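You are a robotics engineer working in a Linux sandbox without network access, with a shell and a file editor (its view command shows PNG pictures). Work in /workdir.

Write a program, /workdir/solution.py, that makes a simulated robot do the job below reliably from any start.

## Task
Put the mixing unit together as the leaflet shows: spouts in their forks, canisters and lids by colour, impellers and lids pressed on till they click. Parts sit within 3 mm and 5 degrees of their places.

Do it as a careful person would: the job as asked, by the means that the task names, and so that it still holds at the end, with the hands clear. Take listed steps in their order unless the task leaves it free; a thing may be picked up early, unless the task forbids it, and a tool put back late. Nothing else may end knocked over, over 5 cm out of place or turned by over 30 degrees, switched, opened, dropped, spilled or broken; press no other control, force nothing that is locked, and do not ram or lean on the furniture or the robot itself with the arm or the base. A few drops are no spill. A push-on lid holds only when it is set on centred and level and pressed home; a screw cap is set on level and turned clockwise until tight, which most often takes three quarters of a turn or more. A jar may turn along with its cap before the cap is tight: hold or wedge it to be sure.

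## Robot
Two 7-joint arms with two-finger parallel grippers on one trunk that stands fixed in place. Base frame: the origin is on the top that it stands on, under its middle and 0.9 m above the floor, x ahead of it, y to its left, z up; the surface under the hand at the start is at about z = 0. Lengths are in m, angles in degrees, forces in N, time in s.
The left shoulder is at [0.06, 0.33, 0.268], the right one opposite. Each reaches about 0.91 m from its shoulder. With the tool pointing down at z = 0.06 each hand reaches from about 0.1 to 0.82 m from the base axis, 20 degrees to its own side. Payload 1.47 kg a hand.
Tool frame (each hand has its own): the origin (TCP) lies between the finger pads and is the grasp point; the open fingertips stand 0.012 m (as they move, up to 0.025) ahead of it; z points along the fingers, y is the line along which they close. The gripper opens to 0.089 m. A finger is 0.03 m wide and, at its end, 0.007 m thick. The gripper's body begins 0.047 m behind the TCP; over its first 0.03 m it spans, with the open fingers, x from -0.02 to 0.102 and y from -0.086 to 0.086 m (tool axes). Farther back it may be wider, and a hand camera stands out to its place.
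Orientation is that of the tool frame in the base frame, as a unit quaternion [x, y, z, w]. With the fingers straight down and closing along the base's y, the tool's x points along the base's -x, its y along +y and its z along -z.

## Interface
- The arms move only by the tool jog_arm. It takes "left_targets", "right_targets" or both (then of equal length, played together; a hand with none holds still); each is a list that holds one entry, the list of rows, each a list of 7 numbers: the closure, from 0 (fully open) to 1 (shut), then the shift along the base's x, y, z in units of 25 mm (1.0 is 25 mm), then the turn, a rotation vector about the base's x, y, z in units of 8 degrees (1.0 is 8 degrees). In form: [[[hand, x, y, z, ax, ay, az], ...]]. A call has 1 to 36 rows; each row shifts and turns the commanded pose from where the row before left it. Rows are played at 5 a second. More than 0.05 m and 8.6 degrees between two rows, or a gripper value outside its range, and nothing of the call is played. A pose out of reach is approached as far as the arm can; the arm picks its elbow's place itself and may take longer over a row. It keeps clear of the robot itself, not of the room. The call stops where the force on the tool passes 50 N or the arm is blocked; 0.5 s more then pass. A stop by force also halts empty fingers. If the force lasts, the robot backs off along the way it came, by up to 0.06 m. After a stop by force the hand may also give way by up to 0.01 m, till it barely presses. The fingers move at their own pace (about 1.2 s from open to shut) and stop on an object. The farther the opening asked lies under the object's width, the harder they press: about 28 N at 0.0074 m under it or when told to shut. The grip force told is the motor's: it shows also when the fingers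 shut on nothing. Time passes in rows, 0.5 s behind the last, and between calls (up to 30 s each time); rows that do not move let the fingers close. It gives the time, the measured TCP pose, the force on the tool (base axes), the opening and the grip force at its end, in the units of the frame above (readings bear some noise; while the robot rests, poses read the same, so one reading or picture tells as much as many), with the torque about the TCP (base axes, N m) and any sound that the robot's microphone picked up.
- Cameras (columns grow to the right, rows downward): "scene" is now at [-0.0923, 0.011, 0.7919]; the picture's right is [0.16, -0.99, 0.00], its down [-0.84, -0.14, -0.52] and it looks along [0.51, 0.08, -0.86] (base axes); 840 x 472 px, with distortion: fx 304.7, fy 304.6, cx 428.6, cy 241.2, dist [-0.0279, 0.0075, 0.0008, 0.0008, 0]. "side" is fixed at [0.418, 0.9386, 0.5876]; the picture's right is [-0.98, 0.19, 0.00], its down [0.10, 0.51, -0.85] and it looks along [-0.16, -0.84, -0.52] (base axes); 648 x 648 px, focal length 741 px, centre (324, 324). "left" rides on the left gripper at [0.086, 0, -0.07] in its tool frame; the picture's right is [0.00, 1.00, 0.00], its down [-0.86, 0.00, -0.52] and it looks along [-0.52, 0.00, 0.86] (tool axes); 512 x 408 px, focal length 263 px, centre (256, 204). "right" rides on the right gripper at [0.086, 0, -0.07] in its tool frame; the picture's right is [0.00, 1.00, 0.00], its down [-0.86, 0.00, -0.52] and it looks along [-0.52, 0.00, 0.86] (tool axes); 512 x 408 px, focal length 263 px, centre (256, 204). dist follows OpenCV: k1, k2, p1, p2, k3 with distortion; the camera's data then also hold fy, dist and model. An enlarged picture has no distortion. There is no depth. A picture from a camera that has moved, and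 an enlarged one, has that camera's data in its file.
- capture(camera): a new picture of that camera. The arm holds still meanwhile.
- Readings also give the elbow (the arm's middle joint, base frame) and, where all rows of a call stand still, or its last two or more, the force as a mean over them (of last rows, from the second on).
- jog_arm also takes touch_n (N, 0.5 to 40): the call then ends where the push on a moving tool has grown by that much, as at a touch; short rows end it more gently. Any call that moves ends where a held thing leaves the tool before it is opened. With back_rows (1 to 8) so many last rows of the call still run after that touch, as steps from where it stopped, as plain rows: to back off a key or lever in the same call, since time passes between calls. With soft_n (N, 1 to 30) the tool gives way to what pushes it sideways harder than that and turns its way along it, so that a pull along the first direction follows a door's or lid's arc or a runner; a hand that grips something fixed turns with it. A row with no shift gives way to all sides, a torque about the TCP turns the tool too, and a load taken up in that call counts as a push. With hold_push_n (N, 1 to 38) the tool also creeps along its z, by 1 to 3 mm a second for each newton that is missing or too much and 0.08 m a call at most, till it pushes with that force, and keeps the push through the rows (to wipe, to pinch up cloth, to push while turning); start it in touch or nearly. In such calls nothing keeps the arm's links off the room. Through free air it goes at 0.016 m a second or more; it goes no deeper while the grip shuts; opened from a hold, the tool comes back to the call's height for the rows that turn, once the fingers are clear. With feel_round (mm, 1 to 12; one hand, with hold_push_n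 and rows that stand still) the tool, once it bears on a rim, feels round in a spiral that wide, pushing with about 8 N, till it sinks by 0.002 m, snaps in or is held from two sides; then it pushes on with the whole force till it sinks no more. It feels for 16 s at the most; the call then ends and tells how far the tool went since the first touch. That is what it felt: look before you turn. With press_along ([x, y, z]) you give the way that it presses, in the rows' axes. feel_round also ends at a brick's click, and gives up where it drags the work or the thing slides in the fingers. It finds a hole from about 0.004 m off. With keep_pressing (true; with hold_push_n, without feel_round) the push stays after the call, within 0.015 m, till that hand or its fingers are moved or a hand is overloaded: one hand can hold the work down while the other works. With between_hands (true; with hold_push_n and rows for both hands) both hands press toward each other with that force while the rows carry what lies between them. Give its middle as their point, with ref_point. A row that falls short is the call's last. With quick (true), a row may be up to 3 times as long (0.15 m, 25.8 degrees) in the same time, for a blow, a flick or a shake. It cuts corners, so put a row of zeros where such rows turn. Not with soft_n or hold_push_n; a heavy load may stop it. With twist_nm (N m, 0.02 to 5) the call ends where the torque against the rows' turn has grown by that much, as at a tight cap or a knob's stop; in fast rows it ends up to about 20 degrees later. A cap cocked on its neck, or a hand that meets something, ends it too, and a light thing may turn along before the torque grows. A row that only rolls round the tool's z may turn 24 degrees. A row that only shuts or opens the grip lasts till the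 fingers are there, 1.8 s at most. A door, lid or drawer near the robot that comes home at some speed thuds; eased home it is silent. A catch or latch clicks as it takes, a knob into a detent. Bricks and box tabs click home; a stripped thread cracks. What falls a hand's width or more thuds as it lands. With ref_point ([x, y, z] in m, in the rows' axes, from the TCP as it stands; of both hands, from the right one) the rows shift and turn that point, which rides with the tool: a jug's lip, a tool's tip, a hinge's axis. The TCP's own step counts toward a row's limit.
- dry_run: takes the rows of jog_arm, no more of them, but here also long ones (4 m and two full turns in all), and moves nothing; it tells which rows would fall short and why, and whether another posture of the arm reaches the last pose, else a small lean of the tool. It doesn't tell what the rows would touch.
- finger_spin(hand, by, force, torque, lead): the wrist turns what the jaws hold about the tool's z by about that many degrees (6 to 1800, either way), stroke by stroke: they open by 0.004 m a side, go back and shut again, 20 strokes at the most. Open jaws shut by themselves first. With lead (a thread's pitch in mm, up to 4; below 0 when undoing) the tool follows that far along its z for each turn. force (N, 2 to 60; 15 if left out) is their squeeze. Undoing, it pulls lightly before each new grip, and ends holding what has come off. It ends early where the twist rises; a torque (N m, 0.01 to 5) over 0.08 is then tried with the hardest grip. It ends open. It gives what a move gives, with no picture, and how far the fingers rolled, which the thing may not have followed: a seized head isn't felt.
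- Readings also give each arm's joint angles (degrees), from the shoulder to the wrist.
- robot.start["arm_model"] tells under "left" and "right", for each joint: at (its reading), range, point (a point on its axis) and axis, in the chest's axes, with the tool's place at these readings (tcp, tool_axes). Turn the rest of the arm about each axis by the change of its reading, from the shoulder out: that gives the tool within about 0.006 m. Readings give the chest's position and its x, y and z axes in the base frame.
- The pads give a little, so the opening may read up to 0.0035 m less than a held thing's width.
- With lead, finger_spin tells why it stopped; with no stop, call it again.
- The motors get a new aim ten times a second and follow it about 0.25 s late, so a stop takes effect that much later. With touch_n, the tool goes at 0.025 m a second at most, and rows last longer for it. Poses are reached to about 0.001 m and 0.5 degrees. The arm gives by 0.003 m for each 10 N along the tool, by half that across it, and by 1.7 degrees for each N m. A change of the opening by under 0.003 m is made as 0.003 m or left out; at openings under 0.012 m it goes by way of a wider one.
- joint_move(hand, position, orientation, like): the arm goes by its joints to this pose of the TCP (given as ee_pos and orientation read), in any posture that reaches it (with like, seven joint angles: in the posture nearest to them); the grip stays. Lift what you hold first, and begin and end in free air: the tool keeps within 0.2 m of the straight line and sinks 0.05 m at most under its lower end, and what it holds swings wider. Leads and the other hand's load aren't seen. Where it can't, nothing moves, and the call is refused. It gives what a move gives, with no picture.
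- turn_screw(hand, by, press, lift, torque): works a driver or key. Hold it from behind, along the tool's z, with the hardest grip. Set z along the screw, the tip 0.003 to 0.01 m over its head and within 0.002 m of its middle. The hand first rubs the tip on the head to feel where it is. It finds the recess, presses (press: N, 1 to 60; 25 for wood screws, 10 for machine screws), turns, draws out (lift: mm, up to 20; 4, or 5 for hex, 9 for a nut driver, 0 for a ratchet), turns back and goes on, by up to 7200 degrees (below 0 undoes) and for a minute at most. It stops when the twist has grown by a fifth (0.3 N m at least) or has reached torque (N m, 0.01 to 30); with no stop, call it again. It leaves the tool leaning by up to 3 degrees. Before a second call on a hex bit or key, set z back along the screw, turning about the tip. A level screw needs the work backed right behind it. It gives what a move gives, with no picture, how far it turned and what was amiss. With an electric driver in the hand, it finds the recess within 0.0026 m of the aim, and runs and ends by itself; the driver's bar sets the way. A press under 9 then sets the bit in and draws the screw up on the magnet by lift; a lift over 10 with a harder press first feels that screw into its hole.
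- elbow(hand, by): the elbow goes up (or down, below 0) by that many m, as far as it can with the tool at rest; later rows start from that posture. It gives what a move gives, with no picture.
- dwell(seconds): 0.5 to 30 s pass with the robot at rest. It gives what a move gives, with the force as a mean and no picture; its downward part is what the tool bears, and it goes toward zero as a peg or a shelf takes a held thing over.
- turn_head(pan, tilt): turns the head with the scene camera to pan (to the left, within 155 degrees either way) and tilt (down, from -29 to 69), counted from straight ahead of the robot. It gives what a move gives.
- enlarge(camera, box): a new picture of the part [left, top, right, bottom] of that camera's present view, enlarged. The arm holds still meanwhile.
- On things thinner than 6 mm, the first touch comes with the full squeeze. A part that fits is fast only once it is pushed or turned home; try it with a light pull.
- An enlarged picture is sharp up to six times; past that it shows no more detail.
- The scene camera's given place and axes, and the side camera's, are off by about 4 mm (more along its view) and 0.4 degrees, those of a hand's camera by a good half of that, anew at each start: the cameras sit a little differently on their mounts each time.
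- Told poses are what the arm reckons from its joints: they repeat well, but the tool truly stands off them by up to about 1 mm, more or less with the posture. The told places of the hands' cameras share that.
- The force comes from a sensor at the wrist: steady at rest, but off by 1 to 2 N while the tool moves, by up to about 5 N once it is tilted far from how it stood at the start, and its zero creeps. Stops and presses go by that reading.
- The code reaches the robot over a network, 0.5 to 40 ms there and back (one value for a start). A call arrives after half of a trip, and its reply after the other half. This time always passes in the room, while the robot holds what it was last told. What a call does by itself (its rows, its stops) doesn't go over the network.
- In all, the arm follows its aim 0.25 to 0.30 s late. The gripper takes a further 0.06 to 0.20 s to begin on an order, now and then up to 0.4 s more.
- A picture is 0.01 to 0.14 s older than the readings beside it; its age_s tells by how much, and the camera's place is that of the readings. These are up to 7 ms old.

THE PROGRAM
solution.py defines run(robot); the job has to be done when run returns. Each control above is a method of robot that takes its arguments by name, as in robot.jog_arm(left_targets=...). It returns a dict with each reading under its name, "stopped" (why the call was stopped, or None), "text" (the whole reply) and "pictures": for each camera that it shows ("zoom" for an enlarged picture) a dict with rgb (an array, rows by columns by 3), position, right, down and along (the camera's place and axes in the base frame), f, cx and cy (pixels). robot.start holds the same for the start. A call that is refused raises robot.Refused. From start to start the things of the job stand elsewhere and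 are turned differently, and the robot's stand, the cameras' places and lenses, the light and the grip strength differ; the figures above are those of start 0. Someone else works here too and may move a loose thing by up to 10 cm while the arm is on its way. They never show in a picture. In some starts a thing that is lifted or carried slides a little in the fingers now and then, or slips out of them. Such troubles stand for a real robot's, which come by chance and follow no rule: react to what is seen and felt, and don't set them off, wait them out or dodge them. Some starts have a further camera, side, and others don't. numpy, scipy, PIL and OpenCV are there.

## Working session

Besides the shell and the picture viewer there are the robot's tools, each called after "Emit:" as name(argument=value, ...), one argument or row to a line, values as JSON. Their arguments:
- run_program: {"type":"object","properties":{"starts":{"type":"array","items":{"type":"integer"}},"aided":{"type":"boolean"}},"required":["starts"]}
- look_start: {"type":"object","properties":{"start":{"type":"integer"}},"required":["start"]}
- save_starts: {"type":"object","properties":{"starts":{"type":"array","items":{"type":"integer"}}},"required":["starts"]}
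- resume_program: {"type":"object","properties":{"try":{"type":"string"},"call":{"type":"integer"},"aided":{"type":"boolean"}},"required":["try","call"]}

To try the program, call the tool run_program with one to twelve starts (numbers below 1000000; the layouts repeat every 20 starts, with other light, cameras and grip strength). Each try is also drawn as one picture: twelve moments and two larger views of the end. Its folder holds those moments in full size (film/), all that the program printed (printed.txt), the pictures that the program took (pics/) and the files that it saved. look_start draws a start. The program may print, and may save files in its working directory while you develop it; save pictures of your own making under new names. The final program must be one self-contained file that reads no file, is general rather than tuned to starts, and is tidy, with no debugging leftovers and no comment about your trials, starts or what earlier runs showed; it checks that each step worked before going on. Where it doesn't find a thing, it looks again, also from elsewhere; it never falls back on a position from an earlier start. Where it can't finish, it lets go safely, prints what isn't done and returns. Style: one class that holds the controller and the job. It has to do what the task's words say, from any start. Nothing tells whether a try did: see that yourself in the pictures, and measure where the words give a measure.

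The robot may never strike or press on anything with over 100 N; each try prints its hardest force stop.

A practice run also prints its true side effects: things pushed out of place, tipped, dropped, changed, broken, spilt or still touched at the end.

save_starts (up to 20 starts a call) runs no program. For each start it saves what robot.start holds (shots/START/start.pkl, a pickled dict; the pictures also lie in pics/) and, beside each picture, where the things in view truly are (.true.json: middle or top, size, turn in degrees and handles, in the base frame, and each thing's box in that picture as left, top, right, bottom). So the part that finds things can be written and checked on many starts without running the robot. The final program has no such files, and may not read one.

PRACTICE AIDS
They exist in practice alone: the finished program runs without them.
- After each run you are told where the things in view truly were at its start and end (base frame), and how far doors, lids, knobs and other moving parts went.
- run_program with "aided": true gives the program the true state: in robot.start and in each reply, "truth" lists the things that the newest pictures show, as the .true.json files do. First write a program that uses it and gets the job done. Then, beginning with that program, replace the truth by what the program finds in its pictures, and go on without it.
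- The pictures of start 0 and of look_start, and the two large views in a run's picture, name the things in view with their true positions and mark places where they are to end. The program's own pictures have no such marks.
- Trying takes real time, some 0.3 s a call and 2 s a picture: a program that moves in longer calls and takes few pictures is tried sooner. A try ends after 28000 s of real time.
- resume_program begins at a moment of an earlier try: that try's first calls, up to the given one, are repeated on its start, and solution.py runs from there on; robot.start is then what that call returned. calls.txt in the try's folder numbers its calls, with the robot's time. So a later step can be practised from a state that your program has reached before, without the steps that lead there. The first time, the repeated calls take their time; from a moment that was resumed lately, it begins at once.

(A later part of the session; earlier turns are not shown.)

```bash
cd /workdir && cat src/b_models.py
```

```text
# ------------------------------------------------------------------- the things (sizes in mm)

def at(x=0.0, y=0.0, z=0.0):
    return shift(x / 1000, y / 1000, z / 1000)


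def spout(radius, start, bend, end_z, paint):
    """A pipe that runs from start to bend, both (x, z), and there turns down to end_z."""
    section = circle(radius, 0, 16)
    pivot = shift(bend[0] - radius - 0.2, 0, bend[1] - radius - 0.2)
    frames = [shift(start[0], 0, start[1])]
    frames += [pivot @ turn("y", angle) @ shift(z=radius + 0.2) for angle in range(0, 91, 18)]
    frames += [shift(bend[0], 0, end_z) @ turn("y", 90)]
    rings = [apply(frame @ turn("y", 90), section) for frame in frames]
    return loft(rings + [np.tile([bend[0], 0, end_z], (16, 1))], paint)


def tub(profile, paint):
    """A closed body with rounded corners, from rings of (half x, half y, z, corner radius)."""
    ends = [(1e-3, 1e-3, ring[2], 1e-3) for ring in (profile[0], profile[-1])]
    return loft([oblong(*ring) for ring in [ends[0], *profile, ends[1]]], paint)


def fence(half_x, half_y, foot, knee, top, paint, pose):
    """A low wall with a lead-in that holds a part in its place."""
    profile = [(0, foot), (0, top), (1, top), (3, knee), (3, foot)]
    return loft([oblong(half_x - inset, half_y - inset, z) for inset, z in profile], paint, pose)


def solid(half_x, half_y, low, high, corner=0.0, pose=np.eye(4)):
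    """An upright prism with rounded corners, for keeping clear of things."""
    return (pose @ at(z=(low + high) / 2),
            np.array([half_x, half_y, (high - low) / 2]) / 1000, corner / 1000)


def clearance(points, things):
    """How far each point is from the nearest of the things; below 0 inside one."""
    nearest = np.full(np.shape(points)[:-1], np.inf)
    for item in things:
        for frame, half, corner in item.solids:
            x, y, z = np.moveaxis(np.abs(apply(inverse(item.pose @ frame), points)) - half, -1, 0)
            nearest = np.minimum(nearest, beyond(beyond(x + corner, y + corner) - corner, z))
    return nearest


def beyond(a, b):
    """The signed distance from a square corner, given those from its two sides."""
    return np.hypot(np.maximum(a, 0), np.maximum(b, 0)) + np.minimum(np.maximum(a, b), 0)


def thing(kind, model, solids, colour, repeat, **more):
    """What is known of one thing.

    colour is the one it is searched by, repeat the turn in degrees after which it looks the same (0 if
    round), detail a model that tells it from look-alikes, and sure the match needed for that. A part
    also has its width in the grip, the height of the fingertips over its foot (both in mm), and the
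    drop that is left to its seat where the fingers can go no lower."""
    corners = np.unique(model.triangles.reshape(-1, 3).round(4), axis=0)
    middle = (corners.min(0) + corners.max(0)) / 2
    shown = model.areas * (model.colours == colour) * np.clip(model.normals[:, 2] + 0.1, 0, 1)
    item = SimpleNamespace(
        kind=kind, name=kind, model=model, detail=model, solids=solids, colour=colour, repeat=repeat,
        corners=corners, middle=middle, radius=np.linalg.norm(corners - middle, axis=1).max(),
        spot=np.average(model.triangles.mean(1), 0, shown), patch=0.35 * np.sqrt(shown.sum()),
        sure=0.45, drop=0.0, clicks=False, pose=None, mounted=False)
    vars(item).update(more)
    return item


def make_chassis():
    pieces = [block((-118, 118), (-98, 98), (3, 6), ""), fence(27.7, 78.7, 6, 11, 14.2, "black", at(88))]
    solids = [solid(118, 98, 0, 6), solid(27.7, 78.7, 0, 14, pose=at(88)),
              solid(34, 94, 0, 38, pose=at(20)), solid(50, 94, 0, 125, pose=at(-64))]
    for y, colour in ((-50, "green"), (50, "brown")):
        pieces += [lathe([(19, 38), (19, 45), (17.2, 48), (0, 48)], "white", at(18, y), 24),
                   lathe([(2.95, 48), (2.95, 59), (1.95, 61), (0, 61)], "", at(18, y), 12),
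                   fence(46.6, 29.7, 115, 120, 125, colour, at(-64, y)),
                   block((-106.8, -21.2), (y - 25.3, y + 25.3), (115, 115.4), colour)]
        solids += [solid(19, 19, 0, 48, 19, at(18, y)), solid(3, 3, 0, 61, 3, at(18, y)),
                   solid(4, 10.6, 0, 66, pose=at(50, y))]
        for side in (-1, 1):
            top = np.array([0, 1.4 * side, 0])
            rings = [oblong(4, 2.4, 38), oblong(4, 2.4, 59), oblong(4, 1, 66) + top, oblong(0, 0, 66) + top]
            pieces.append(loft(rings, "black", at(50, y + 8.15 * side)))
    plain = [block((-114, -14), (-94, 94), (6, 115), ""), block((-14, 54), (-94, 94), (6, 38), "black")]
    return thing("chassis", mesh(*pieces, plain=plain), solids, "green", 360, sure=0.3)


def make_leaflet():
    slope = at(96) @ turn("y", -28)
    triangles, colours = block((-3, 0), (-210, 210), (0, 300), "white")
    solids = [solid(3, 210, 0, 300, pose=slope), solid(50, 210, 0, 150, pose=at(-46))]
    return thing("leaflet", mesh((apply(slope, triangles), colours)), solids, "white", 360, sure=0.3)


def make_pan():
    profile = [(22, 73, 0, 2), (24, 75, 2, 4), (24, 75, 19.7, 4), (23.7, 74.7, 20, 3.7), (22, 70, 19.8, 0.1)]
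    body = tub(profile, [""] * 5 + ["grey"])
    bars = [block((-22, 22), (y - 2, y + 2), (19.8, 19.9), "grey") for y in range(-68, 69, 8)]
    return thing("pan", mesh(body), [solid(24, 75, 0, 20)], "grey", 180,
                 width=48, tips=13, drop=0.014, detail=mesh(body, *bars))


def make_impeller():
    profile = [(0, 0), (15.5, 0), (15.5, 2.9), (7, 2.9), (7, 20.5), (6.55, 21.55), (5.5, 22), (0, 22)]
    solids = [solid(15.5, 15.5, 0, 5, 15.5), solid(7, 7, 0, 22, 7)]
    return thing("impeller", mesh(lathe(profile, "red")), solids, "red", 0, width=14, tips=8, clicks=True)


def make_chamber():
    model = mesh(lathe([(19.6, 0), (23.6, 0), (23.6, 42), (19.6, 42), (19.6, 0)], "blue"),
                 spout(4.85, (23, 19.3), (60, 17.7), 8, "blue"))
    solids = [solid(23.6, 23.6, 0, 42, 23.6), solid(21, 5, 8, 24, pose=at(44))]
    return thing("chamber", model, solids, "blue", 360, width=47, tips=19)


def make_funnel():
    profile = [(12, 0), (17, 0), (18.8, 3), (18.8, 8), (23.6, 8), (28, 22), (28, 38), (25, 38),
               (25, 22), (12, 8), (12, 0)]
    return thing("funnel", mesh(lathe(profile, "white")), [solid(28, 28, 0, 38, 28)], "white", 0,
                 width=55, tips=18)


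def make_cover():
    profile = [(12, 0), (23, 0), (24.3, 2), (24.3, 6), (28, 6), (28, 16), (12, 16), (12, 0)]
    return thing("cover", mesh(lathe(profile, "black")), [solid(28, 28, 0, 16, 28)], "black", 0,
                 width=55, tips=7)


def make_canister(colour):
    powder = "tan" if colour == "green" else "brown"
    profile = [(42.6, 26, z, 4.9) for z in (0, 15.4, 51.1, 70)] + [(40.6, 24, z, 3) for z in (70, 57.4)]
    model = mesh(tub(profile, ["", "", colour, "white", "white", "white", powder]),
                 spout(7.9, (42, 27.4), (83.5, 27.4), 17, "white"))
    solids = [solid(42.6, 26, 0, 70, 5), solid(25, 8, 17, 36, pose=at(67))]
    return thing("canister", model, solids, powder, 360, width=52, tips=40)


def make_lid(colour):
    edge = [(1.6, 6), (0.5, 6.5), (0, 7.6), (0, 13.4), (0.5, 14.5), (1.6, 15)]
    profile = [(39.5, 23, 0, 1), (39.5, 23, 6, 1)] + [(43.4 - e, 26.9 - e, z, 1.62 - e) for e, z in edge]
    return thing("lid", mesh(tub(profile, colour)), [solid(43.5, 27, 0, 15)], colour, 180, width=54, tips=6, clicks=True)


def make_parts():
    """The parts in the leaflet's order, each with its seat on the chassis and what it rests on."""
    pan = make_pan()
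    pan.seat, pan.below = at(88, 0, 6), None
    lanes = []
    for y, colour, drink in ((-50, "green", "tea"), (50, "brown", "coffee")):
        lane = [make_impeller(), make_chamber(), make_funnel(), make_cover(),
                make_canister(colour), make_lid(colour)]
        seats = [(18, 48), (18, 38), (18, 72), (18, 104), (-64, 115), (-64, 179)]
        for part, (x, z), below in zip(lane, seats, [None, None, lane[1], lane[2], None, lane[4]]):
            part.name, part.seat, part.below = f"{drink} {part.kind}", at(x, y, z), below
        lanes.append(lane)
    return [pan] + [part for pair in zip(*lanes) for part in pair]


def make_robot_base():
    """The arms' columns and the head's post, in the base frame."""
    solids = [solid(42, 42, 0, 100, 42), solid(75, 22, 0, 105, pose=at(10)), solid(50, 20, 0, 700, pose=at(-5))]
    columns = []
    for y in (-330, 330):
        solids += [solid(65, 65, 0, 12, 65, at(60, y)), solid(47, 47, 0, 320, 47, at(60, y))]
        columns.append(lathe([(65, 0), (65, 12), (47, 12), (47, 170), (70, 220), (70, 320), (0, 320)],
                             "", at(60, y), 12))
    base = thing("robot", mesh(plain=columns), solids, "", 360)
    base.pose = np.eye(4)
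    return base


# -------------------------------------------------------------------------------------- the hand

HANDS = ("left", "right")
SHOULDER = {"left": np.array([0.06, 0.33]), "right": np.array([0.06, -0.33])}
SIDE = {"left": 1, "right": -1}
WRIST = np.array([0, 0, -0.247])
FULL_GAP = 0.089
HOVER = 0.07
PLAY = 0.006
DOWN = turn("x", 180)
CAMERA = shift(0.086, 0, -0.0707) @ turn("y", -31.07) @ turn("z", 90)


def fingertip(gap):
    """How far the fingertips stand ahead of the TCP at an opening."""
    return np.interp(gap * 1000, [13, 31, 48.6, 62, 76, 89], [25.2, 25.2, 23.4, 21.2, 17.3, 12.5]) / 1000


def finger_screen(gap):
    """The fingers as a model that hides things from the hand's camera."""
    pad, tip = gap * 500 + 0.8, fingertip(gap) * 1000
    pieces = []
    for side in (-1, 1):
        pieces += [block((-17, 17), (side * pad, side * (pad + 8)), (tip - 43, tip + 1), ""),
                   block((-9, 9), (side * pad, side * (pad + 15)), (tip - 43, tip - 9), ""),
                   block((-16, 16), (side * pad, side * (pad + 20)), (tip - 75, tip - 40), ""),
                   block((-8, 8), (side * pad, side * (pad + 50)), (tip - 75, tip - 48), "")]
    return mesh(plain=pieces)


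def hand_points(gap):
    """Points on the outside of the hand, in the tool frame."""
    pad, tip = gap * 500, fingertip(gap) * 1000
    knuckle = [np.interp(gap * 1000, (13, 56, 89), values) for values in ((59, 76, 87), (-44, -55, -70))]
    sheets = [((-16, -8, 0, 8, 16), (pad, tip), (pad + 7.5, tip), 2),
              ((-16, 16), (pad + 7.5, tip), (pad + 7.5, tip - 42), 5),
              ((-8, 8), (pad + 14, tip - 10), (pad + 14, tip - 42), 4),
              ((-8, 8), (pad + 14, tip - 42), knuckle, 6),
              ((-24, 0, 24), (8, -47), (53, -47), 4),
              ((-57, -30, 30), (20, -83), (20, -120), 2),
              ((76, 92, 108), (14, -66), (14, -100), 2),
              ((-35, 35), (35, -150), (35, -290), 5)]
    return np.array([(x, side * y, z) for xs, start, end, count in sheets
                     for x in xs for y, z in np.linspace(start, end, count) for side in (-1, 1)]) / 1000


def grips(part):
    """Ways to hold a part: the tool's pose in the part's frame, and a cost for being unusual."""
    spins = {"pan": (90,), "canister": (0, 180), "chamber": (0, 180, -20, 20, 160, 200, -40, 40)}
    offsets = {"pan": (0, -22, 22, -58, 58), "canister": (0, -15, 15), "lid": (0, -12, 12)}
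    for spin, offset, lean in itertools.product(spins.get(part.kind, (0,)), offsets.get(part.kind, (0,)),
                                                (0, -12, 12, -24, 24, -36, 36)):
        corner = np.sign(lean) * max(2, 16 - 0.6 * abs(lean))
        grip = (turn("z", spin) @ at(offset + corner, 0, part.tips) @ turn("y", lean)
                @ shift(-0.016 * np.sign(lean), 0, fingertip(part.width / 1000)) @ DOWN)
        yield grip, max(lean / 8, -lean / 12) + abs(offset) / 15 + abs(wrap(spin, 180)) / 30


def alike(part, pose):
    """The poses in which the part looks as it does in this one."""
    return np.array([pose @ turn("z", angle) for angle in range(0, 360, part.repeat or 10)])


def polar(hand, tool):
    """The wrist's distance and bearing from the shoulder, and the hand's twist against that bearing."""
    x, y = apply(tool, WRIST)[:2] - SHOULDER[hand]
    bearing = np.degrees(np.arctan2(y, x))
    return np.hypot(x, y), bearing, wrap(heading(tool) - bearing)


def strain(hand, tool):
    """A cost for a pose near the ends of the arm's reach or of the wrist's turn."""
    radius, _, twist = polar(hand, tool)
    excess = [(abs(twist) - 120) / 28, (0.23 - radius) / 0.025, (radius - 0.5) / 0.1]
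    return radius + np.sum(np.maximum(excess, 0) ** 2) if 0.18 < radius < 0.7 else np.inf


def between(start, end, share):
    """The pose that share of the way from start to end."""
    return start @ from_twist(share * to_twist(inverse(start) @ end))


def sweep(hand, start, start_twist, end):
    """Poses from start to end that swing round the shoulder and never wind the wrist past its stop."""
    a, b = (np.array([*polar(hand, tool), apply(tool, WRIST)[2]]) for tool in (start, end))
    a[2] = start_twist
    leans = [turn("z", -heading(tool)) @ shift(*-tool[:3, 3]) @ tool for tool in (start, end)]
    count = max(abs(b[1] + b[2] - a[1] - a[2]) / 7.5, distance(start, end) / 0.04, 1)
    poses = []
    for share in np.linspace(0, 1, int(np.ceil(count)) + 1):
        radius, bearing, twist, height = a + share * (b - a)
        poses.append(shift(*SHOULDER[hand], height) @ turn("z", bearing) @ shift(radius) @ turn("z", twist)
                     @ between(*leans, share) @ shift(*-WRIST))
    return poses
```

```bash
cd /workdir && cat src/c_vision.py
```

```text
# --------------------------------------------------------------------------------------- vision

COLOURS = {  # hue in degrees, saturation in per cent, value
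    "red": ((-12, 9), (48, 100), (90, 255)),
    "brown": ((17, 30), (33, 62), (50, 150)),
    "tan": ((25, 35), (38, 56), (170, 255)),
    "yellow": ((39, 58), (52, 100), (90, 255)),
    "green": ((80, 150), (24, 100), (50, 255)),
    "blue": ((190, 230), (22, 100), (40, 255)),
    "white": ((-60, 300), (0, 22), (125, 255)),
    "grey": ((-60, 300), (0, 20), (0, 255)),
    "black": ((-60, 300), (0, 17), (0, 90)),
}
CELL = 0.004


def make_view(picture, correction=np.eye(4)):
    """A picture with the pose of its camera (x right, y down, z along the view)."""
    told = shift(*picture["position"])
    axes = np.column_stack([picture["right"], picture["down"], picture["along"]])
    told[:3, :3] = Rotation.from_matrix(axes).as_matrix()
    rgb = np.asarray(picture["rgb"], np.float32)
    return SimpleNamespace(rgb=cv2.GaussianBlur(rgb, (0, 0), 0.7), told=told, pose=told @ correction,
                           f=picture["f"], centre=np.array([picture["cx"], picture["cy"]]) - 0.5,
                           size=np.array(rgb.shape[1::-1]), screens=[], layers={})


def project(view, points):
    local = apply(inverse(view.pose), points)
    return view.centre + view.f * local[..., :2] / np.maximum(local[..., 2:], 1e-4)


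def sample(image, pixels):
    """Interpolated values of an image at a two-dimensional array of pixel positions."""
    return cv2.remap(image, pixels.astype(np.float32), None, cv2.INTER_LINEAR,
                     borderMode=cv2.BORDER_REPLICATE)


def in_frame(view, points, margin=4):
    pixels = project(view, points)
    return np.all((pixels > margin) & (pixels < view.size - 1 - margin), axis=-1)


def unhidden(view, points, screens):
    """Which points are not behind any of the screens, things with a model and a pose."""
    seen = np.ones(len(points), bool)
    for screen in [*view.screens, *screens]:
        model, pose = screen.model, screen.pose
        local_eye = apply(inverse(pose), view.pose[:3, 3])
        corners = model.triangles - local_eye
        facing = np.einsum("ij,ij->i", unit(corners[:, 0]), model.normals) < -1e-3
        rays = apply(inverse(pose), points) - local_eye
        middle = corners.mean((0, 1))
        reach = np.linalg.norm(corners - middle, axis=2).max()
        near = np.flatnonzero(seen & (np.linalg.norm(np.cross(unit(rays), middle), axis=1) < reach))
        if len(near) and facing.any():
            rays = (rays[near] - 0.0005 * unit(rays[near])).astype(np.float32)
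            a, b, c = rays @ np.linalg.inv(corners[facing]).astype(np.float32).transpose(2, 1, 0)
            seen[near] = ~np.any((a > 0) & (b > 0) & (c > 0) & (a + b + c > 1), axis=1)
    return seen


def outline(view, model, pose, screens=(), count=400):
    """Points on the creases and silhouettes that the view should show, with their directions."""
    eye = apply(inverse(pose), view.pose[:3, 3])
    front = (np.einsum("ij,ij->i", eye - model.triangles[:, 0], model.normals) > 0)[model.sides]
    ends = apply(pose, model.ends[(front[:, 0] != front[:, 1]) | (model.sharp & front.any(1))])
    rays = unit(ends - view.pose[:3, 3])
    run = np.r_[0, np.cumsum(view.f * np.linalg.norm(rays[:, 1] - rays[:, 0], axis=1))]
    place = np.interp(np.arange(0.5, run[-1], 1.5), run, np.arange(len(run)))
    edge = place.astype(int)
    along = ends[edge, 1] - ends[edge, 0]
    points = ends[edge, 0] + (place - edge)[:, None] * along
    keep = np.flatnonzero(in_frame(view, points))
    keep = keep[::max(1, len(keep) // count)]
    keep = keep[unhidden(view, points[keep], [SimpleNamespace(model=model, pose=pose), *screens])]
    return points[keep], unit(along[keep])


def edge_normals(view, points, directions):
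    pixels = project(view, points)
    tangents = unit(project(view, points + 1e-4 * directions) - pixels)
    return pixels, tangents[:, ::-1] * (1, -1)


def nearest_edges(view, pixels, normals, reach):
    """How far along each normal the picture has an edge, and how clear (0 to 1) that edge is."""
    steps = np.arange(-np.ceil(reach) - 2, np.ceil(reach) + 3)
    lines = pixels[:, None] + steps[:, None] * normals[:, None]
    tangents = normals[:, None, ::-1] * (1, -1)
    profile = np.mean([sample(view.rgb, lines + k * tangents) for k in (-1.5, 0, 1.5)], axis=0)
    slope = np.linalg.norm(profile[:, 2:] - profile[:, :-2], axis=2)
    slope /= 0.04 * (profile[:, 1:-1].mean(2) + 60)
    before, here, after = slope[:, :-2], slope[:, 1:-1], slope[:, 2:]
    clarity = np.clip((here - 0.7) / 2, 0, 1) * (here >= before) * (here > after)
    offsets = steps[2:-2] + np.clip((after - before) / (4 * here - 2 * before - 2 * after + 1e-6), -1, 1)
    best = np.argmax(clarity * np.sqrt(here) * np.exp(-2 * (offsets / reach) ** 2), axis=1)
    rows = np.arange(len(pixels))
    return offsets[rows, best], clarity[rows, best]


def surface(view, model, pose, screens=(), count=150):
    """Points on the painted faces that the view should show, with their colours."""
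    sight = unit(apply(inverse(pose), view.pose[:3, 3]) - model.triangles.mean(1))
    share = model.areas * np.clip(np.sum(sight * model.normals, axis=1), 0, 1) ** 2 * (model.colours != "")
    random = np.random.default_rng(0)
    faces = random.choice(len(share), count, p=share / share.sum())
    points = apply(pose, np.einsum("ij,ijk->ik", random.dirichlet([1] * 3, count), model.triangles[faces]))
    seen = in_frame(view, points)
    seen &= unhidden(view, points, [SimpleNamespace(model=model, pose=pose), *screens])
    return points[seen], model.colours[faces[seen]]


def layers(view, scale):
    """The picture reduced by a whole factor: maps of edge direction and of each colour."""
    if scale not in view.layers:
        width, height = view.size // scale
        rgb = cv2.resize(view.rgb[:height * scale, :width * scale], (width, height), interpolation=cv2.INTER_AREA)
        across, down = (cv2.Sobel(rgb, cv2.CV_32F, dx, 1 - dx) / 4 for dx in (1, 0))
        doubled = np.sum((across + 1j * down) ** 2, axis=2)
        doubled /= np.abs(doubled) + (0.08 * (rgb.mean(2) + 60)) ** 2
        view.layers[scale] = {"edge": doubled.astype(np.complex64), **colour_maps(rgb)}
    return view.layers[scale]


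def colour_maps(rgb):
    """For each named colour, how well (0 to 1) each pixel matches it."""
    hue, saturation, value = cv2.split(cv2.cvtColor(rgb, cv2.COLOR_RGB2HSV))
    saturation = 100 * saturation * value / (value + 20)
    hue = wrap(hue - 120) + 120
    maps = {}
    for colour, bands in COLOURS.items():
        maps[colour] = 1
        for channel, (low, high), fade in zip((hue, saturation, value), bands, (6, 12, 40)):
            maps[colour] *= np.clip(1 + np.minimum(channel - low, high - channel) / fade, 0, 1)
    return maps


def metres_per_pixel(view, point):
    return max(apply(inverse(view.pose), point)[2], 0.03) / view.f


def slide(view, item, pose, radius, freedom, screens):
    """Slides the item's image over the picture. Returns the best match and the pose that gives it."""
    points, directions = outline(view, item.model, pose, screens, 130)
    spots, colours = surface(view, item.model, pose, screens, 70)
    if len(points) < 15 or len(spots) < 5:
        return 0.0, pose
    middle = points.mean(0)
    size = metres_per_pixel(view, middle)
    scale = max(1, round(max(radius / 20, 0.0005) / size))
    maps = layers(view, scale)
    steps = np.arange(-int(radius / size / scale) - 1, int(radius / size / scale) + 2)

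    def around(image, pixels):
        columns, rows = (pixels / scale).astype(int).T[:, :, None] + steps
        return image[rows.clip(0, image.shape[0] - 1)[:, :, None], columns.clip(0, image.shape[1] - 1)[:, None]]

    pixels, normals = edge_normals(view, points, directions)
    expected = ((normals[:, 0] - 1j * normals[:, 1]) ** 2).astype(np.complex64)
    match = np.tensordot(expected, around(maps["edge"], pixels + 0.5), 1).real / len(points)
    match *= 0.1 + sum(around(maps[colour], project(view, spots[colours == colour]) + 0.5).sum(0)
                       for colour in set(colours)) / len(spots)
    row, column = np.unravel_index(np.argmax(match), match.shape)
    moves = freedom[:3, :3]
    gain = (project(view, middle + 1e-3 * moves.T) - project(view, middle)).T / 1e-3
    return match.max(), shift(*moves @ np.linalg.pinv(gain) @ (scale * steps[[column, row]])) @ pose


def leeway(millimetres, degrees, frame=np.eye(4)):
    """How far a pose may be off, along and about the axes of a frame: one column for each way."""
    return np.kron(np.eye(2), frame[:3, :3]) * np.r_[np.divide(millimetres, 1000), np.radians(degrees)]


def nudged(item, pose, twist):
    """The pose after a twist, in base axes, about the item's middle."""
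    middle = shift(*apply(pose, item.middle))
    return middle @ from_twist(twist) @ inverse(middle) @ pose


def fit(views, item, poses_of, numbers, reaches, screens):
    """Adjusts numbers, each expected within about 1 of 0, till the item's edges lie on the pictures'.

    poses_of(numbers) gives the item's pose in each view; reaches are the search widths in mm."""
    numbers = np.array(numbers, float)
    unity = np.eye(len(numbers))
    for reach in reaches:
        stiffness, pull = unity.copy(), -numbers
        variants = zip(*[poses_of(numbers + 1e-3 * step) for step in unity])
        for view, pose, others in zip(views, poses_of(numbers), variants):
            points, directions = outline(view, item.model, pose, screens, 600)
            if len(points) < 10:
                continue
            pixels, normals = edge_normals(view, points, directions)
            width = max(2.5, reach / 1000 / metres_per_pixel(view, points.mean(0)))
            offsets, clarity = nearest_edges(view, pixels, normals, width)
            slopes = np.array([np.sum((project(view, apply(other @ inverse(pose), points)) - pixels) * normals, 1)
                               for other in others]) / 1e-3
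            weights = clarity / (1 + (3 * offsets / width) ** 2) ** 2 / width ** 2
            stiffness += (slopes * weights) @ slopes.T
            pull += slopes @ (weights * offsets)
        numbers += np.linalg.solve(stiffness, pull)
    return numbers


def agreement(view, model, pose, screens):
    """How much (0 to 1) of the model's edges and colours the picture bears out."""
    points, directions = outline(view, model, pose, screens)
    spots, colours = surface(view, model, pose, screens, 300)
    if len(points) < 30 or len(spots) < 8:
        return 0.0
    tolerance = max(1.0, 0.0003 / metres_per_pixel(view, points.mean(0)))
    offsets, clarity = nearest_edges(view, *edge_normals(view, points, directions), 2.5 * tolerance)
    maps = colour_maps(sample(view.rgb, project(view, spots)[None]))
    return float(np.mean(np.sqrt(clarity) * (np.abs(offsets) < tolerance))
                 * np.mean([maps[colour][0, i] for i, colour in enumerate(colours)]))


def refine(view, item, pose, freedom, screens):
    """The item's pose within a few mm of the given one, and how well it matches the picture."""
    numbers = fit([view], item, lambda n: [nudged(item, pose, freedom @ n)], np.zeros(6),
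                  (3, 2.5, 2, 1.5, 1, 0.7, 0.5), screens)
    pose = nudged(item, pose, freedom @ numbers)
    return agreement(view, item.model, pose, screens), pose


def best(matches):
    return max(matches, key=lambda match: match[0], default=(0.0, None))


def register(view, item, guesses, radius, freedom, screens):
    """The match and the pose of the item within a radius of the best of the guesses."""
    _, pose = best(slide(view, item, guess, radius, freedom, screens) for guess in guesses)
    if radius > 0.012:
        turns = (-5, -2.5, 0, 2.5, 5) if item.repeat else (0,)
        guesses = [nudged(item, pose, np.radians([0, 0, 0, 0, 0, angle])) for angle in turns]
        return register(view, item, guesses, 0.011, freedom, screens)
    return refine(view, item, pose, freedom, screens)


def follow(view, item, radius, freedom, screens):
    """The match and the pose of the item within a radius of where it is thought to be."""
    return best([refine(view, item, item.pose, freedom, screens),
                 register(view, item, [item.pose], radius, freedom, screens)])


def from_above(view, colour, height):
    """A grid of points at a height over the bench, and how well each matches a colour in the view."""
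    xs, ys = np.meshgrid(np.arange(-0.1, 0.9, CELL), np.arange(-0.8, 0.9, CELL))
    points = np.dstack([xs, ys, np.full_like(xs, height)])
    return points, sample(layers(view, 2)[colour], (project(view, points) - 0.5) / 2) * in_frame(view, points)


def tray_middles(view):
    points, yellow = from_above(view, "yellow", 0)
    mask = cv2.morphologyEx((yellow > 0.5).astype(np.uint8), cv2.MORPH_CLOSE, np.ones((5, 5), np.uint8))
    return [points[top + height // 2, left + width // 2]
            for left, top, width, height, area in cv2.connectedComponentsWithStats(mask)[2][1:]
            if area * CELL ** 2 > 0.012]


def seeds(view, item, height, screens):
    """Places at a height with a patch of the item's colour and size; those on a tray come first."""
    points, patch = from_above(view, item.colour, height)
    inner, outer = (cv2.GaussianBlur(patch, (0, 0), k * item.patch / CELL) for k in (1, 2.5))
    tray = cv2.GaussianBlur(from_above(view, "yellow", height)[1], (0, 0), 0.03 / CELL)
    score = (inner - 0.9 * outer) * (1 + 6 * tray) * in_frame(view, points)
    peaks = (score > 0.06) & (score == cv2.dilate(score, np.ones((9, 9), np.uint8)))
    points = points[peaks][np.argsort(-score[peaks])]
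    return points[unhidden(view, points, screens) & (clearance(points, screens) > 0.004)]


def discover(view, item, stance, screens, place, radius):
    """The best match of the item within a radius of a place; stance is how it stands, but for place and heading."""
    spot = apply(stance, item.spot)
    period = item.repeat if tilt(stance) < 1 else 360
    turns = np.arange(0, period or 1, min(12, np.degrees(0.012 / item.radius)))
    freedom = leeway((10, 10, 0.3), (0.1, 0.1, 5 if period else 0.1))
    matches = []
    found = seeds(view, item, spot[2], screens)
    for seed in found[np.linalg.norm((found - place)[:, :2], axis=1) < radius][:5]:
        guesses = [shift(*seed) @ turn("z", angle) @ shift(*-spot) @ stance for angle in turns]
        score, pose = register(view, item, guesses, max(0.025, 0.6 * item.radius), freedom, screens)
        if item.repeat == 360:
            score, pose = best([(score, pose), refine(view, item, pose @ turn("z", 180), freedom, screens)])
        if in_frame(view, apply(pose, item.corners)).mean() > 0.7 and clearance(apply(pose, item.spot), screens) > 0:
            matches.append((agreement(view, item.detail, pose, screens), pose))
    return best(matches)


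def camera_error(views, item, seen, screens):
    """Reconciles the poses at which one camera saw a thing on the bench in several views.

    Returns the worst view's match, the camera's offset from its told pose, and the thing's pose."""
    mount, stand = leeway((3, 3, 3), (0.3, 0.3, 0.3)), leeway((10, 10, 0.01), (0.01, 0.01, 1))

    def poses_of(numbers):
        pose = nudged(item, seen[-1], stand @ numbers[6:])
        return [view.pose @ inverse(view.pose @ from_twist(mount @ numbers[:6])) @ pose for view in views]

    def misfit(numbers):
        corners = item.corners[::20]
        errors = [project(view, apply(a, corners)) - project(view, apply(b, corners))
                  for view, a, b in zip(views, poses_of(numbers), seen)]
        return np.r_[np.ravel(errors) / 3, numbers]

    numbers = least_squares(misfit, np.zeros(12)).x
    numbers = fit(views, item, poses_of, numbers, (4, 4, 3, 3, 2.5, 2.5, 2, 2, 1.5, 1.5, 1, 1, 1, 1), screens)
    score = min(agreement(view, item.model, pose, screens) for view, pose in zip(views, poses_of(numbers)))
    return score, from_twist(mount @ numbers[:6]), nudged(item, seen[-1], stand @ numbers[6:])
```

```bash
cd /workdir && cat src/z_job.py; cat tools/devhook.py tools/build.sh tools/show.py
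```

```text
# -------------------------------------------------------------------------------------- the job

class Assembler:
    """The controller and the job. A step that doesn't work raises RuntimeError."""

    def __init__(self, robot):
        self.robot = robot
        self.state = robot.start
        self.aim = {hand: self.tool(hand) for hand in HANDS}
        self.opening = dict.fromkeys(HANDS, FULL_GAP)
        self.parked = dict.fromkeys(HANDS, False)
        self.correction = dict.fromkeys(("scene", *HANDS), np.eye(4))
        self.base, self.chassis, self.leaflet = make_robot_base(), make_chassis(), make_leaflet()
        self.parts = make_parts()
        self.trays = []
        self.hand = None
        self.held = None
        self.hold = None

    # ---------------------------------------------------------------------------------- readings

    def tool(self, hand=None):
        hand = hand or self.hand
        pose = shift(*self.state[f"{hand}_ee_pos"])
        pose[:3, :3] = Rotation.from_quat(self.state[f"{hand}_orientation"]).as_matrix()
        return pose

    def gap(self):
        return self.state[f"{self.hand}_finger_gap"]

    def others(self, *left_out):
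        """All things whose places are known, but for those named."""
        things = [self.base, self.chassis, self.leaflet, *self.parts]
        return [item for item in things if item.pose is not None and not any(item is x for x in left_out)]

    def put(self, item, pose):
        """Notes where a thing is. Mounted parts go along with the chassis."""
        item.pose = pose
        if item is self.held:
            self.hold = inverse(self.tool()) @ pose
        for part in self.parts:
            if part.mounted:
                part.pose = self.chassis.pose @ part.seat

    # ------------------------------------------------------------------------------------ moving

    def rows(self, poses, length=0.045, angle=8.2):
        """Rows that lead the working hand from its aim through the poses, and the pose after each."""
        rows, passed = [], [self.aim[self.hand]]
        for pose in poses:
            start = passed[-1]
            step = pose[:3, 3] - start[:3, 3]
            swing = Rotation.from_matrix(pose[:3, :3] @ start[:3, :3].T).as_rotvec(degrees=True)
            count = int(max(np.linalg.norm(step) / length, np.linalg.norm(swing) / angle)) + 1
            row = np.r_[1 - self.opening[self.hand] / FULL_GAP, step / count / 0.025, swing / count / 8]
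            rows += [row.tolist()] * count
            passed += [between(start, pose, (i + 1) / count) for i in range(count)]
        return rows, passed[1:]

    def move(self, poses, **options):
        """Moves the working hand through the poses. Tells whether a touch, if asked for, ended it."""
        rows, passed = self.rows(poses, 0.005 if "touch_n" in options else 0.045)
        self.parked[self.hand] = False
        for first in range(0, len(rows), 36):
            self.state = self.robot.jog_arm(**{f"{self.hand}_targets": [rows[first:first + 36]]}, **options)
            tool, goal, stopped = self.tool(), passed[first:first + 36][-1], self.state["stopped"]
            touched = bool(stopped) and "as much as was asked" in stopped
            astray = distance(tool, goal) > 0.004 and "hold_push_n" not in options
            self.aim[self.hand] = tool if stopped or astray or "hold_push_n" in options else between(goal, tool, 0.3)
            if self.held:
                self.held.pose = tool @ self.hold
                if self.gap() < self.held.width / 1000 - 0.006:
                    self.held = None
                    raise RuntimeError("it slipped out of the fingers")
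            if touched:
                return True
            if stopped and "hold_push_n" not in options or astray:
                raise RuntimeError(stopped or "the arm fell short")
        return False

    def set_opening(self, opening):
        self.opening[self.hand] = min(opening, FULL_GAP)
        self.move([self.aim[self.hand]])

    def route(self, end):
        """Poses that take the working hand, with its load, to the end pose over all that is known."""
        start = self.aim[self.hand]
        wound = SIDE[self.hand] * self.state[f"{self.hand}_joint angles"][6]
        twist = wound + wrap(polar(self.hand, start)[2] - wound)
        points = hand_points(max(self.gap(), self.opening[self.hand]))
        if self.held:
            points = np.r_[points, apply(self.hold, self.held.corners[::3])]
        others = self.others(self.held, self.base)
        wanted = min(0.02, clearance(apply(end, points), others).min() - 0.002)
        for height in np.arange(min(start[2, 3], end[2, 3], 0.3), 0.36, 0.015):
            first, last = (shift(z=max(0, height - pose[2, 3])) @ pose for pose in (start, end))
            poses = sweep(self.hand, first, twist, last)
            if clearance(apply_each(poses, points), others).min() > wanted:
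                break
        return poses + [end]

    def travel(self, end):
        self.move(self.route(end))

    def reaches(self, *poses):
        """Whether the working hand can travel to the first pose and go on through the others."""
        way = self.route(poses[0])
        rows, _ = self.rows([*way[:-2:2], *way[-2:], *poses[1:]], 1, 90)
        reply = self.robot.dry_run(**{f"{self.hand}_targets": [rows]})
        return not any("fall short" in key for key in reply)

    def park(self, hand):
        if not self.parked[hand]:
            self.hand, self.opening[hand] = hand, FULL_GAP
            self.travel(shift(*SHOULDER[hand], 0.3) @ turn("z", 60 * SIDE[hand]) @ shift(0.38)
                        @ turn("z", -80 * SIDE[hand]) @ DOWN)
            self.parked[hand] = True

    def use(self, hand):
        """Makes this the working hand, with the other one out of its way."""
        self.park(HANDS[hand == "left"])
        self.hand = hand

    # ----------------------------------------------------------------------------------- looking

    def look(self, camera=None, points=None, spread=0.95):
        """A view that takes in the points, or else spread focal lengths to each side."""
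        camera = camera or self.hand
        whole = make_view(self.robot.start["pictures"][camera])
        middle, half = whole.centre, spread * whole.f * whole.size / whole.size[0]
        if points is not None:
            whole.pose = self.tool(camera) @ CAMERA
            pixels = project(whole, points).clip(0, whole.size)
            middle = (pixels.min(0) + pixels.max(0)) / 2
            half = whole.size * np.clip(np.max((np.ptp(pixels, axis=0) + 40) / whole.size), 0.3, 1) / 2
        middle = np.clip(middle, half, whole.size - half)
        box = np.r_[middle - half, middle + half].round().astype(int).tolist()
        view = make_view(self.robot.enlarge(camera=camera, box=box)["pictures"]["zoom"], self.correction[camera])
        if camera in HANDS:
            view.screens = [SimpleNamespace(model=finger_screen(self.gap()), pose=self.tool())]
        return view

    def face(self, point, reach, twists):
        """Points the hand's camera at a point from that far away, at the first twist that is possible."""
        bearing = polar(self.hand, shift(*point))[1]
        for twist in twists:
            tool = turn("z", bearing + twist) @ DOWN
            tool = shift(*point - apply(tool @ CAMERA, (0, 0, reach))) @ tool
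            roomy = clearance(apply(tool, hand_points(FULL_GAP)), self.others(self.held)).min() > 0.025
            if roomy and polar(self.hand, tool)[0] > 0.2 and self.reaches(tool):
                self.travel(tool)
                return True
        return False

    def track(self, view, item, radius=0.008):
        """Measures a thing that is near where it was last seen. Tells whether it is there."""
        if item is self.held:
            freedom = leeway((3, 0.5, 3), (0.5, 5, 3 if item.kind == "chamber" else 0.5), self.tool())
        elif item is self.chassis:
            freedom = leeway((5, 5, 0.5), (0.1, 0.1, 2))
        else:
            freedom = leeway((5, 5, 1), (0.5, 0.5, 3 if item.repeat else 0.1))
        score, pose = follow(view, item, radius, freedom, self.others(item))
        if score > 0.3:
            self.put(item, pose)
        return score > 0.3

    def spot(self, view, item, place=None, radius=0.25):
        """Looks for a thing around a place, or where it was. Tells whether it was found."""
        place = item.pose[:3, 3] if place is None else place
        stance = at(z=0 if item.kind in ("chassis", "leaflet") else 4)
        score, pose = discover(view, item, stance, self.others(item), place, radius)
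        if score > item.sure:
            self.put(item, pose)
        return score > item.sure

    def overview(self):
        """Finds the chassis, the leaflet and the trays with the head's camera."""
        for hand in HANDS:
            self.park(hand)
        for pan, down in ((0, 56), (20, 62), (-20, 62), (0, 45)):
            self.state = self.robot.turn_head(pan=pan, tilt=down)
            view = self.look("scene", spread=0.72)
            if self.leaflet.pose is None:
                self.spot(view, self.leaflet, (0.4, 0, 0), 0.7)
            self.trays += tray_middles(view)
            if self.spot(view, self.chassis, (0.4, 0, 0), 0.7):
                return
        raise RuntimeError("the chassis is not to be seen")

    def calibrate(self):
        """Finds how the hand's camera truly sits, from views of the chassis from three sides."""
        views, seen = [], []
        for twist in -SIDE[self.hand] * np.array([100, 0, -100]):
            if self.face(apply(self.chassis.pose, (0, 0, 0.085)), 0.26, twist * np.array([1, 0.7, 1.3, 0.4])):
                view = self.look(points=apply(self.chassis.pose, self.chassis.corners))
                if self.track(view, self.chassis, 0.025) or self.spot(view, self.chassis):
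                    views.append(view)
                    seen.append(self.chassis.pose)
        if len(views) < 2:
            raise RuntimeError("the chassis is not where it was")
        score, correction, pose = camera_error(views, self.chassis, seen, self.others(self.chassis))
        if score < 0.3:
            raise RuntimeError("the views of the chassis don't agree")
        self.correction[self.hand] = self.correction[self.hand] @ correction
        self.put(self.chassis, pose)

    def search(self, wanted, places):
        """Looks down on one place after another till all the wanted parts are found."""
        for place in places:
            if all(part.pose is not None for part in wanted):
                return
            self.use(min(HANDS, key=lambda hand: polar(hand, shift(*place))[0]))
            self.opening[self.hand] = FULL_GAP
            if self.face(place, 0.36, (0, 45, -45, 90, -90)):
                view = self.look()
                for part in wanted:
                    if part.pose is None:
                        self.spot(view, part, place)

    # ------------------------------------------------------------------------------------ taking

    def room(self, part, tools, opening):
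        """For each tool pose, how far the hand is from touching anything but the part."""
        points = apply_each(tools, hand_points(opening))
        return np.min([clearance(points, self.others(part, self.base)), points[..., 2] + 0.002,
                       clearance(points, [self.base]) - 0.025], axis=(0, 2))

    def costs(self, hand, part, tools, play):
        """How awkward each tool pose is with that much play beside the part; infinite if impossible."""
        room = self.room(part, tools, part.width / 1000 + 2 * play)
        cramp = np.where(room < play / 3 - 0.001, np.inf, (np.clip(0.012 - room, 0, 1) / 0.006) ** 2)
        return cramp + [strain(hand, tool) for tool in tools]

    def seatings(self, hand, part, grip):
        """The ways to seat a part with this grip, as (cost, hand, tool pose)."""
        tools = shift(z=part.drop) @ alike(part, self.chassis.pose @ part.seat) @ grip
        blind = [abs(wrap(heading(tool) - heading(self.chassis.pose))) / 80 for tool in tools]
        return [(cost, hand, tool) for cost, tool in zip(self.costs(hand, part, tools, 0.0015) + blind, tools)]

    def choose(self, options):
        """The tool pose of the cheapest option that its hand reaches, or None. That hand then works."""
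        failed = []
        for cost, hand, tool in sorted(options, key=lambda option: option[0]):
            if cost == np.inf or len(failed) > 25:
                break
            if not any(hand == other and distance(bad, tool) < 0.012 and np.abs(bad - tool).max() < 0.19
                       for other, bad in failed):
                self.use(hand)
                if self.reaches(tool @ shift(z=-HOVER), tool):
                    return tool
                failed.append((hand, tool))
        return None

    def plan(self, part):
        """The tool's pose for taking the part; if it can be had, one that serves for seating it too."""
        options = []
        for hand, (grip, cost) in itertools.product(HANDS, grips(part)):
            cost += min(30, *(option[0] for option in self.seatings(hand, part, grip))) + 0.3 * (hand != self.hand)
            tools = alike(part, part.pose) @ grip
            options += [(cost + more, hand, tool) for more, tool in zip(self.costs(hand, part, tools, PLAY), tools)]
        self.opening = dict.fromkeys(HANDS, part.width / 1000 + 2 * PLAY)
        pick = self.choose(options)
        if pick is None:
            raise RuntimeError("no hand can take it where it lies")
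        return pick

    def take(self, part):
        pick = self.plan(part)
        grip = inverse(part.pose) @ pick
        self.travel(pick @ shift(z=-HOVER))
        view = self.look(spread=0.6)
        if not self.track(view, part):
            if not self.spot(view, part):
                part.pose = None
            raise RuntimeError("it is not where it was")
        pick = part.pose @ grip
        self.move([pick @ shift(z=0.02 - HOVER), pick], touch_n=5)
        if distance(self.tool(), pick) > 0.005:
            raise RuntimeError("something is in the fingers' way")
        planned = part.pose
        if not self.track(self.look(points=apply(part.pose, part.corners)), part) or distance(planned, part.pose) > 0.003:
            raise RuntimeError("it is not between the fingers")
        self.set_opening(0)
        if abs(self.gap() - part.width / 1000) > 0.004:
            raise RuntimeError("the fingers did not close on it")
        self.held, self.hold = part, inverse(self.tool()) @ part.pose
        self.hold[1, 3] = 0
        self.move([shift(z=0.012) @ self.aim[self.hand], shift(z=0.012) @ self.aim[self.hand] @ shift(z=-0.04)])

    # ---------------------------------------------------------------------------------- mounting

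    def over(self, seat, height):
        """The tool's pose that holds the part that high above its seat."""
        return shift(z=height) @ self.chassis.pose @ seat @ inverse(self.hold)

    def height_over(self, seat):
        return (self.tool() @ self.hold - self.chassis.pose @ seat)[2, 3]

    def bring(self, part, seat):
        """Carries the part to just above its seat, seen to be in line with it."""
        top = max(apply(item.pose, item.corners)[:, 2].max() for item in self.others(part, self.base, self.leaflet))
        self.travel(self.over(seat, max(top + 0.015 - seat[2, 3], 0.04)))
        view = self.look()
        if not (self.track(view, self.chassis) or self.spot(view, self.chassis)):
            raise RuntimeError("the chassis is not where it was")
        if not self.track(view, part):
            raise RuntimeError("it has turned in the fingers")
        for _ in range(4):
            goal = self.over(seat, 0.02)
            self.move([between(self.aim[self.hand], goal, 0.5), goal])
            around = shift(*apply(part.pose, part.middle)) @ np.diag([0.05, 0.05, 0.04, 1])
            view = self.look(points=np.r_[apply(part.pose, part.corners), apply(around, [*np.eye(3), *-np.eye(3)])])
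            if not (self.track(view, part, 0.004) and self.track(view, self.chassis, 0.004)):
                raise RuntimeError("it can't be seen over its seat")
            if distance(self.over(seat, 0.02), goal) < 0.003:
                return
        raise RuntimeError("it keeps shifting in the fingers")

    def insert(self, part, seat):
        """Lowers the part onto its seat by touch, and presses it home if it is one that clicks."""
        way = np.array([self.over(seat, height) for height in np.arange(0.016, -0.0041, -0.0005)])
        free = np.flatnonzero(self.room(part, way, self.gap()) > 0.0004)
        self.move([way[0], way[free.max(initial=0)]], touch_n=5)
        if part.clicks:
            self.move([self.aim[self.hand]] * 12, hold_push_n=38)
        elif self.height_over(seat) > part.drop + 0.002:
            self.move([self.aim[self.hand]] * 5, hold_push_n=10, feel_round=2)

    def let_go(self, part):
        self.held = None
        self.set_opening(part.width / 1000 + (0.003 if part.drop else 0.008))
        self.move([self.aim[self.hand] @ shift(z=-0.045)])

    def check(self, part):
        """Looks whether the part sits on its seat."""
        view = self.look(spread=0.6)
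        self.track(view, self.chassis, 0.004)
        seat = part.pose = self.chassis.pose @ part.seat
        if not self.track(view, part, 0.004):
            raise RuntimeError("it is not on its seat")
        part.mounted = True
        self.put(self.chassis, self.chassis.pose)

    def mount(self, part):
        if part.pose is None:
            self.search([part], self.trays)
        self.take(part)
        tool = self.choose(self.seatings(self.hand, part, inverse(self.hold)))
        if tool is None:
            raise RuntimeError("relay needed")
        seat = inverse(self.chassis.pose) @ shift(z=-part.drop) @ tool @ self.hold
        self.bring(part, seat)
        self.insert(part, seat)
        self.let_go(part)
        self.check(part)

    def run(self):
        self.overview()
        for hand in reversed(HANDS):
            self.use(hand)
            try:
                self.calibrate()
            except RuntimeError as setback:
                print(setback)
                self.calibrate()
            self.search(self.parts, [max(self.trays, key=lambda place: SIDE[hand] * place[1])])
        for part in self.parts:
            for attempt in range(3):
                try:
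                    self.mount(part)
                    break
                except RuntimeError as setback:
                    print(f"{part.name}: {setback}")
                    if "not where it was" not in str(setback) or self.held:
                        self.look()
                        return


def run(robot):
    Assembler(robot).run()


# ---- DEV HOOKS
import pickle, time, traceback
_LOG=open('log.txt','w'); _PICS=[]; _A=[None]
def _log(*a): print(*a,file=_LOG,flush=True)
def _f(T): 
    t=to_twist(T); return '['+' '.join(f'{v:.1f}' for v in np.r_[t[:3]*1000,np.degrees(t[3:])])+']'
def _p(T): return f'({T[0,3]*1000:.1f},{T[1,3]*1000:.1f},{T[2,3]*1000:.1f} h{heading(T):.1f} t{min(tilt(T),180-tilt(T)):.1f})'
class _Robot:
    def __init__(s,r): s._r=r; s.start=r.start; s.Refused=r.Refused; s.n=0
    def __getattr__(s,name):
        def call(**k):
            s.n+=1
            try: r=getattr(s._r,name)(**k)
            except Exception as e: _log(f'  #{s.n}',name,'REFUSED',e); raise
            A=_A[0]; h=A.hand
            known=('ee_pos','orientation','wrist_','finger_','joint angles','elbow','chest','head pan','pictures','text','time','stopped','truth','joints allow','taken')
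            ex={a:b for a,b in r.items() if not any(w in a for w in known)}
            o={a:(len(b[0]) if 'targets' in a else b) for a,b in k.items()}
            if 'time' in r and h: _log(f'  #{s.n} t{r["time"]}',name,*[f'{a}={b}' for a,b in o.items()],np.round(np.array(r[h+'_ee_pos'])*1000,1).tolist(),'F',r[h+'_wrist_force'],'g',r[h+'_finger_gap'],'J',np.round(r[h+'_joint angles']).astype(int).tolist(),(r['stopped'] or '').replace('the force on the tool changed by as much as was asked','TOUCH')[:150].split('; the commanded')[0],ex or '')
            elif name=='dry_run' and any('short' in a for a in ex): _log(f'  #{s.n} dry',str(ex)[:260])
            return r
        return call
_follow,_discover=follow,discover
_depth=[0]
def follow(view,item,*a):
    r=_follow(view,item,*a)
    _log(f'    reg {item.name} {r[0]:.2f} d',_f(inverse(item.pose)@r[1])); _PICS[view.k]['fits'].append((item.name,r[0],r[1]))
    return r
def discover(view,item,*a,**k):
    _depth[0]+=1; t=time.process_time(); r=_discover(view,item,*a,**k); _depth[0]-=1
    if r[0]>0.25: _log(f'    disc {item.name} {r[0]:.2f}',_p(r[1]),f'{time.process_time()-t:.1f}s'); _PICS[view.k]['fits'].append((item.name,r[0],r[1]))
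    return r
class _Dev(Assembler):
    def look(s,camera=None,*a,**k):
        v=super().look(camera,*a,**k); v.k=len(_PICS); cam=camera or s.hand
        _PICS.append(dict(n=s.robot.n,cam=cam,pose=v.pose,told=v.told,f=v.f,centre=v.centre,tool=s.tool(),gap=s.gap(),things={i.name:i.pose for i in s.others()},fits=[],held=s.held.name if s.held else None,step=s._step))
        _log(f'  #{s.robot.n} pic {v.k} {cam} f{v.f:.0f}'); return v
def _wrap(name):
    def f(s,*a,**k):
        lab=name+' '+' '.join(x.name for x in a if hasattr(x,'name')); _log(lab.upper() if name=='mount' else ' '+lab,s.hand); s._step=lab
        try: r=getattr(Assembler,name)(s,*a,**k)
        except RuntimeError as e:
            if not hasattr(e,'logged'): _log(' !!',e); e.logged=1
            raise
        if name=='plan': _log('    pick',s.hand,_p(r),'polar',np.round(polar(s.hand,r),2))
        if name=='calibrate': _log('    corr',_f(s.correction[s.hand]),'chassis',_p(s.chassis.pose))
        if name=='insert': _log('    height',round(s.height_over(a[1])*1000,2))
        return r
    setattr(_Dev,name,f)
for _n in 'overview calibrate search plan take bring insert let_go check mount press recover set_down find right_up hand_over'.split():
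    if hasattr(Assembler,_n): _wrap(_n)
def run(robot):
    t=time.time(); _A[0]=A=_Dev(_Robot(robot)); A._step=''
    try: A.run()
    except Exception: _log(traceback.format_exc()); print('CRASH')
    finally:
        pickle.dump(_PICS,open('pics.pkl','wb')); _log('END mounted',sum(p.mounted for p in A.parts),'sim',A.state['time'],'real',round(time.time()-t),'cpu',round(time.process_time()))
#!/bin/bash
# build.sh [final]: concatenates src into solution.py (with dev hooks unless 'final')
cd /workdir
if [ "$1" = final ]; then cat src/*.py > solution.py; else cat src/*.py tools/devhook.py $1 > solution.py; fi
python -c "
import solution
solution.make_parts(); solution.make_chassis(); solution.make_robot_base(); print('built')"; rm -rf __pycache__
from lib import *
# show.py cols scale run:k[,k..] ...   (overlay of fitted things; suffix r = raw)
ims=[];labs=[]
for a in sys.argv[3:]:
    r,ks=a.split(':')
    for k in ks.split(','):
        v,T,m=runview(r,int(k.rstrip('r')))
        F={n:(s,p) for n,s,p in m['fits']} if not k.endswith('r') else {}
        ims.append(overlay(v,[(THINGS[n].model,p) for n,(s,p) in F.items()],float(sys.argv[2]),450)); labs.append(f"{r}:{k} {m['step']}")
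mont(ims,int(sys.argv[1]),'/workdir/tmp/m.png',1,labs)
```

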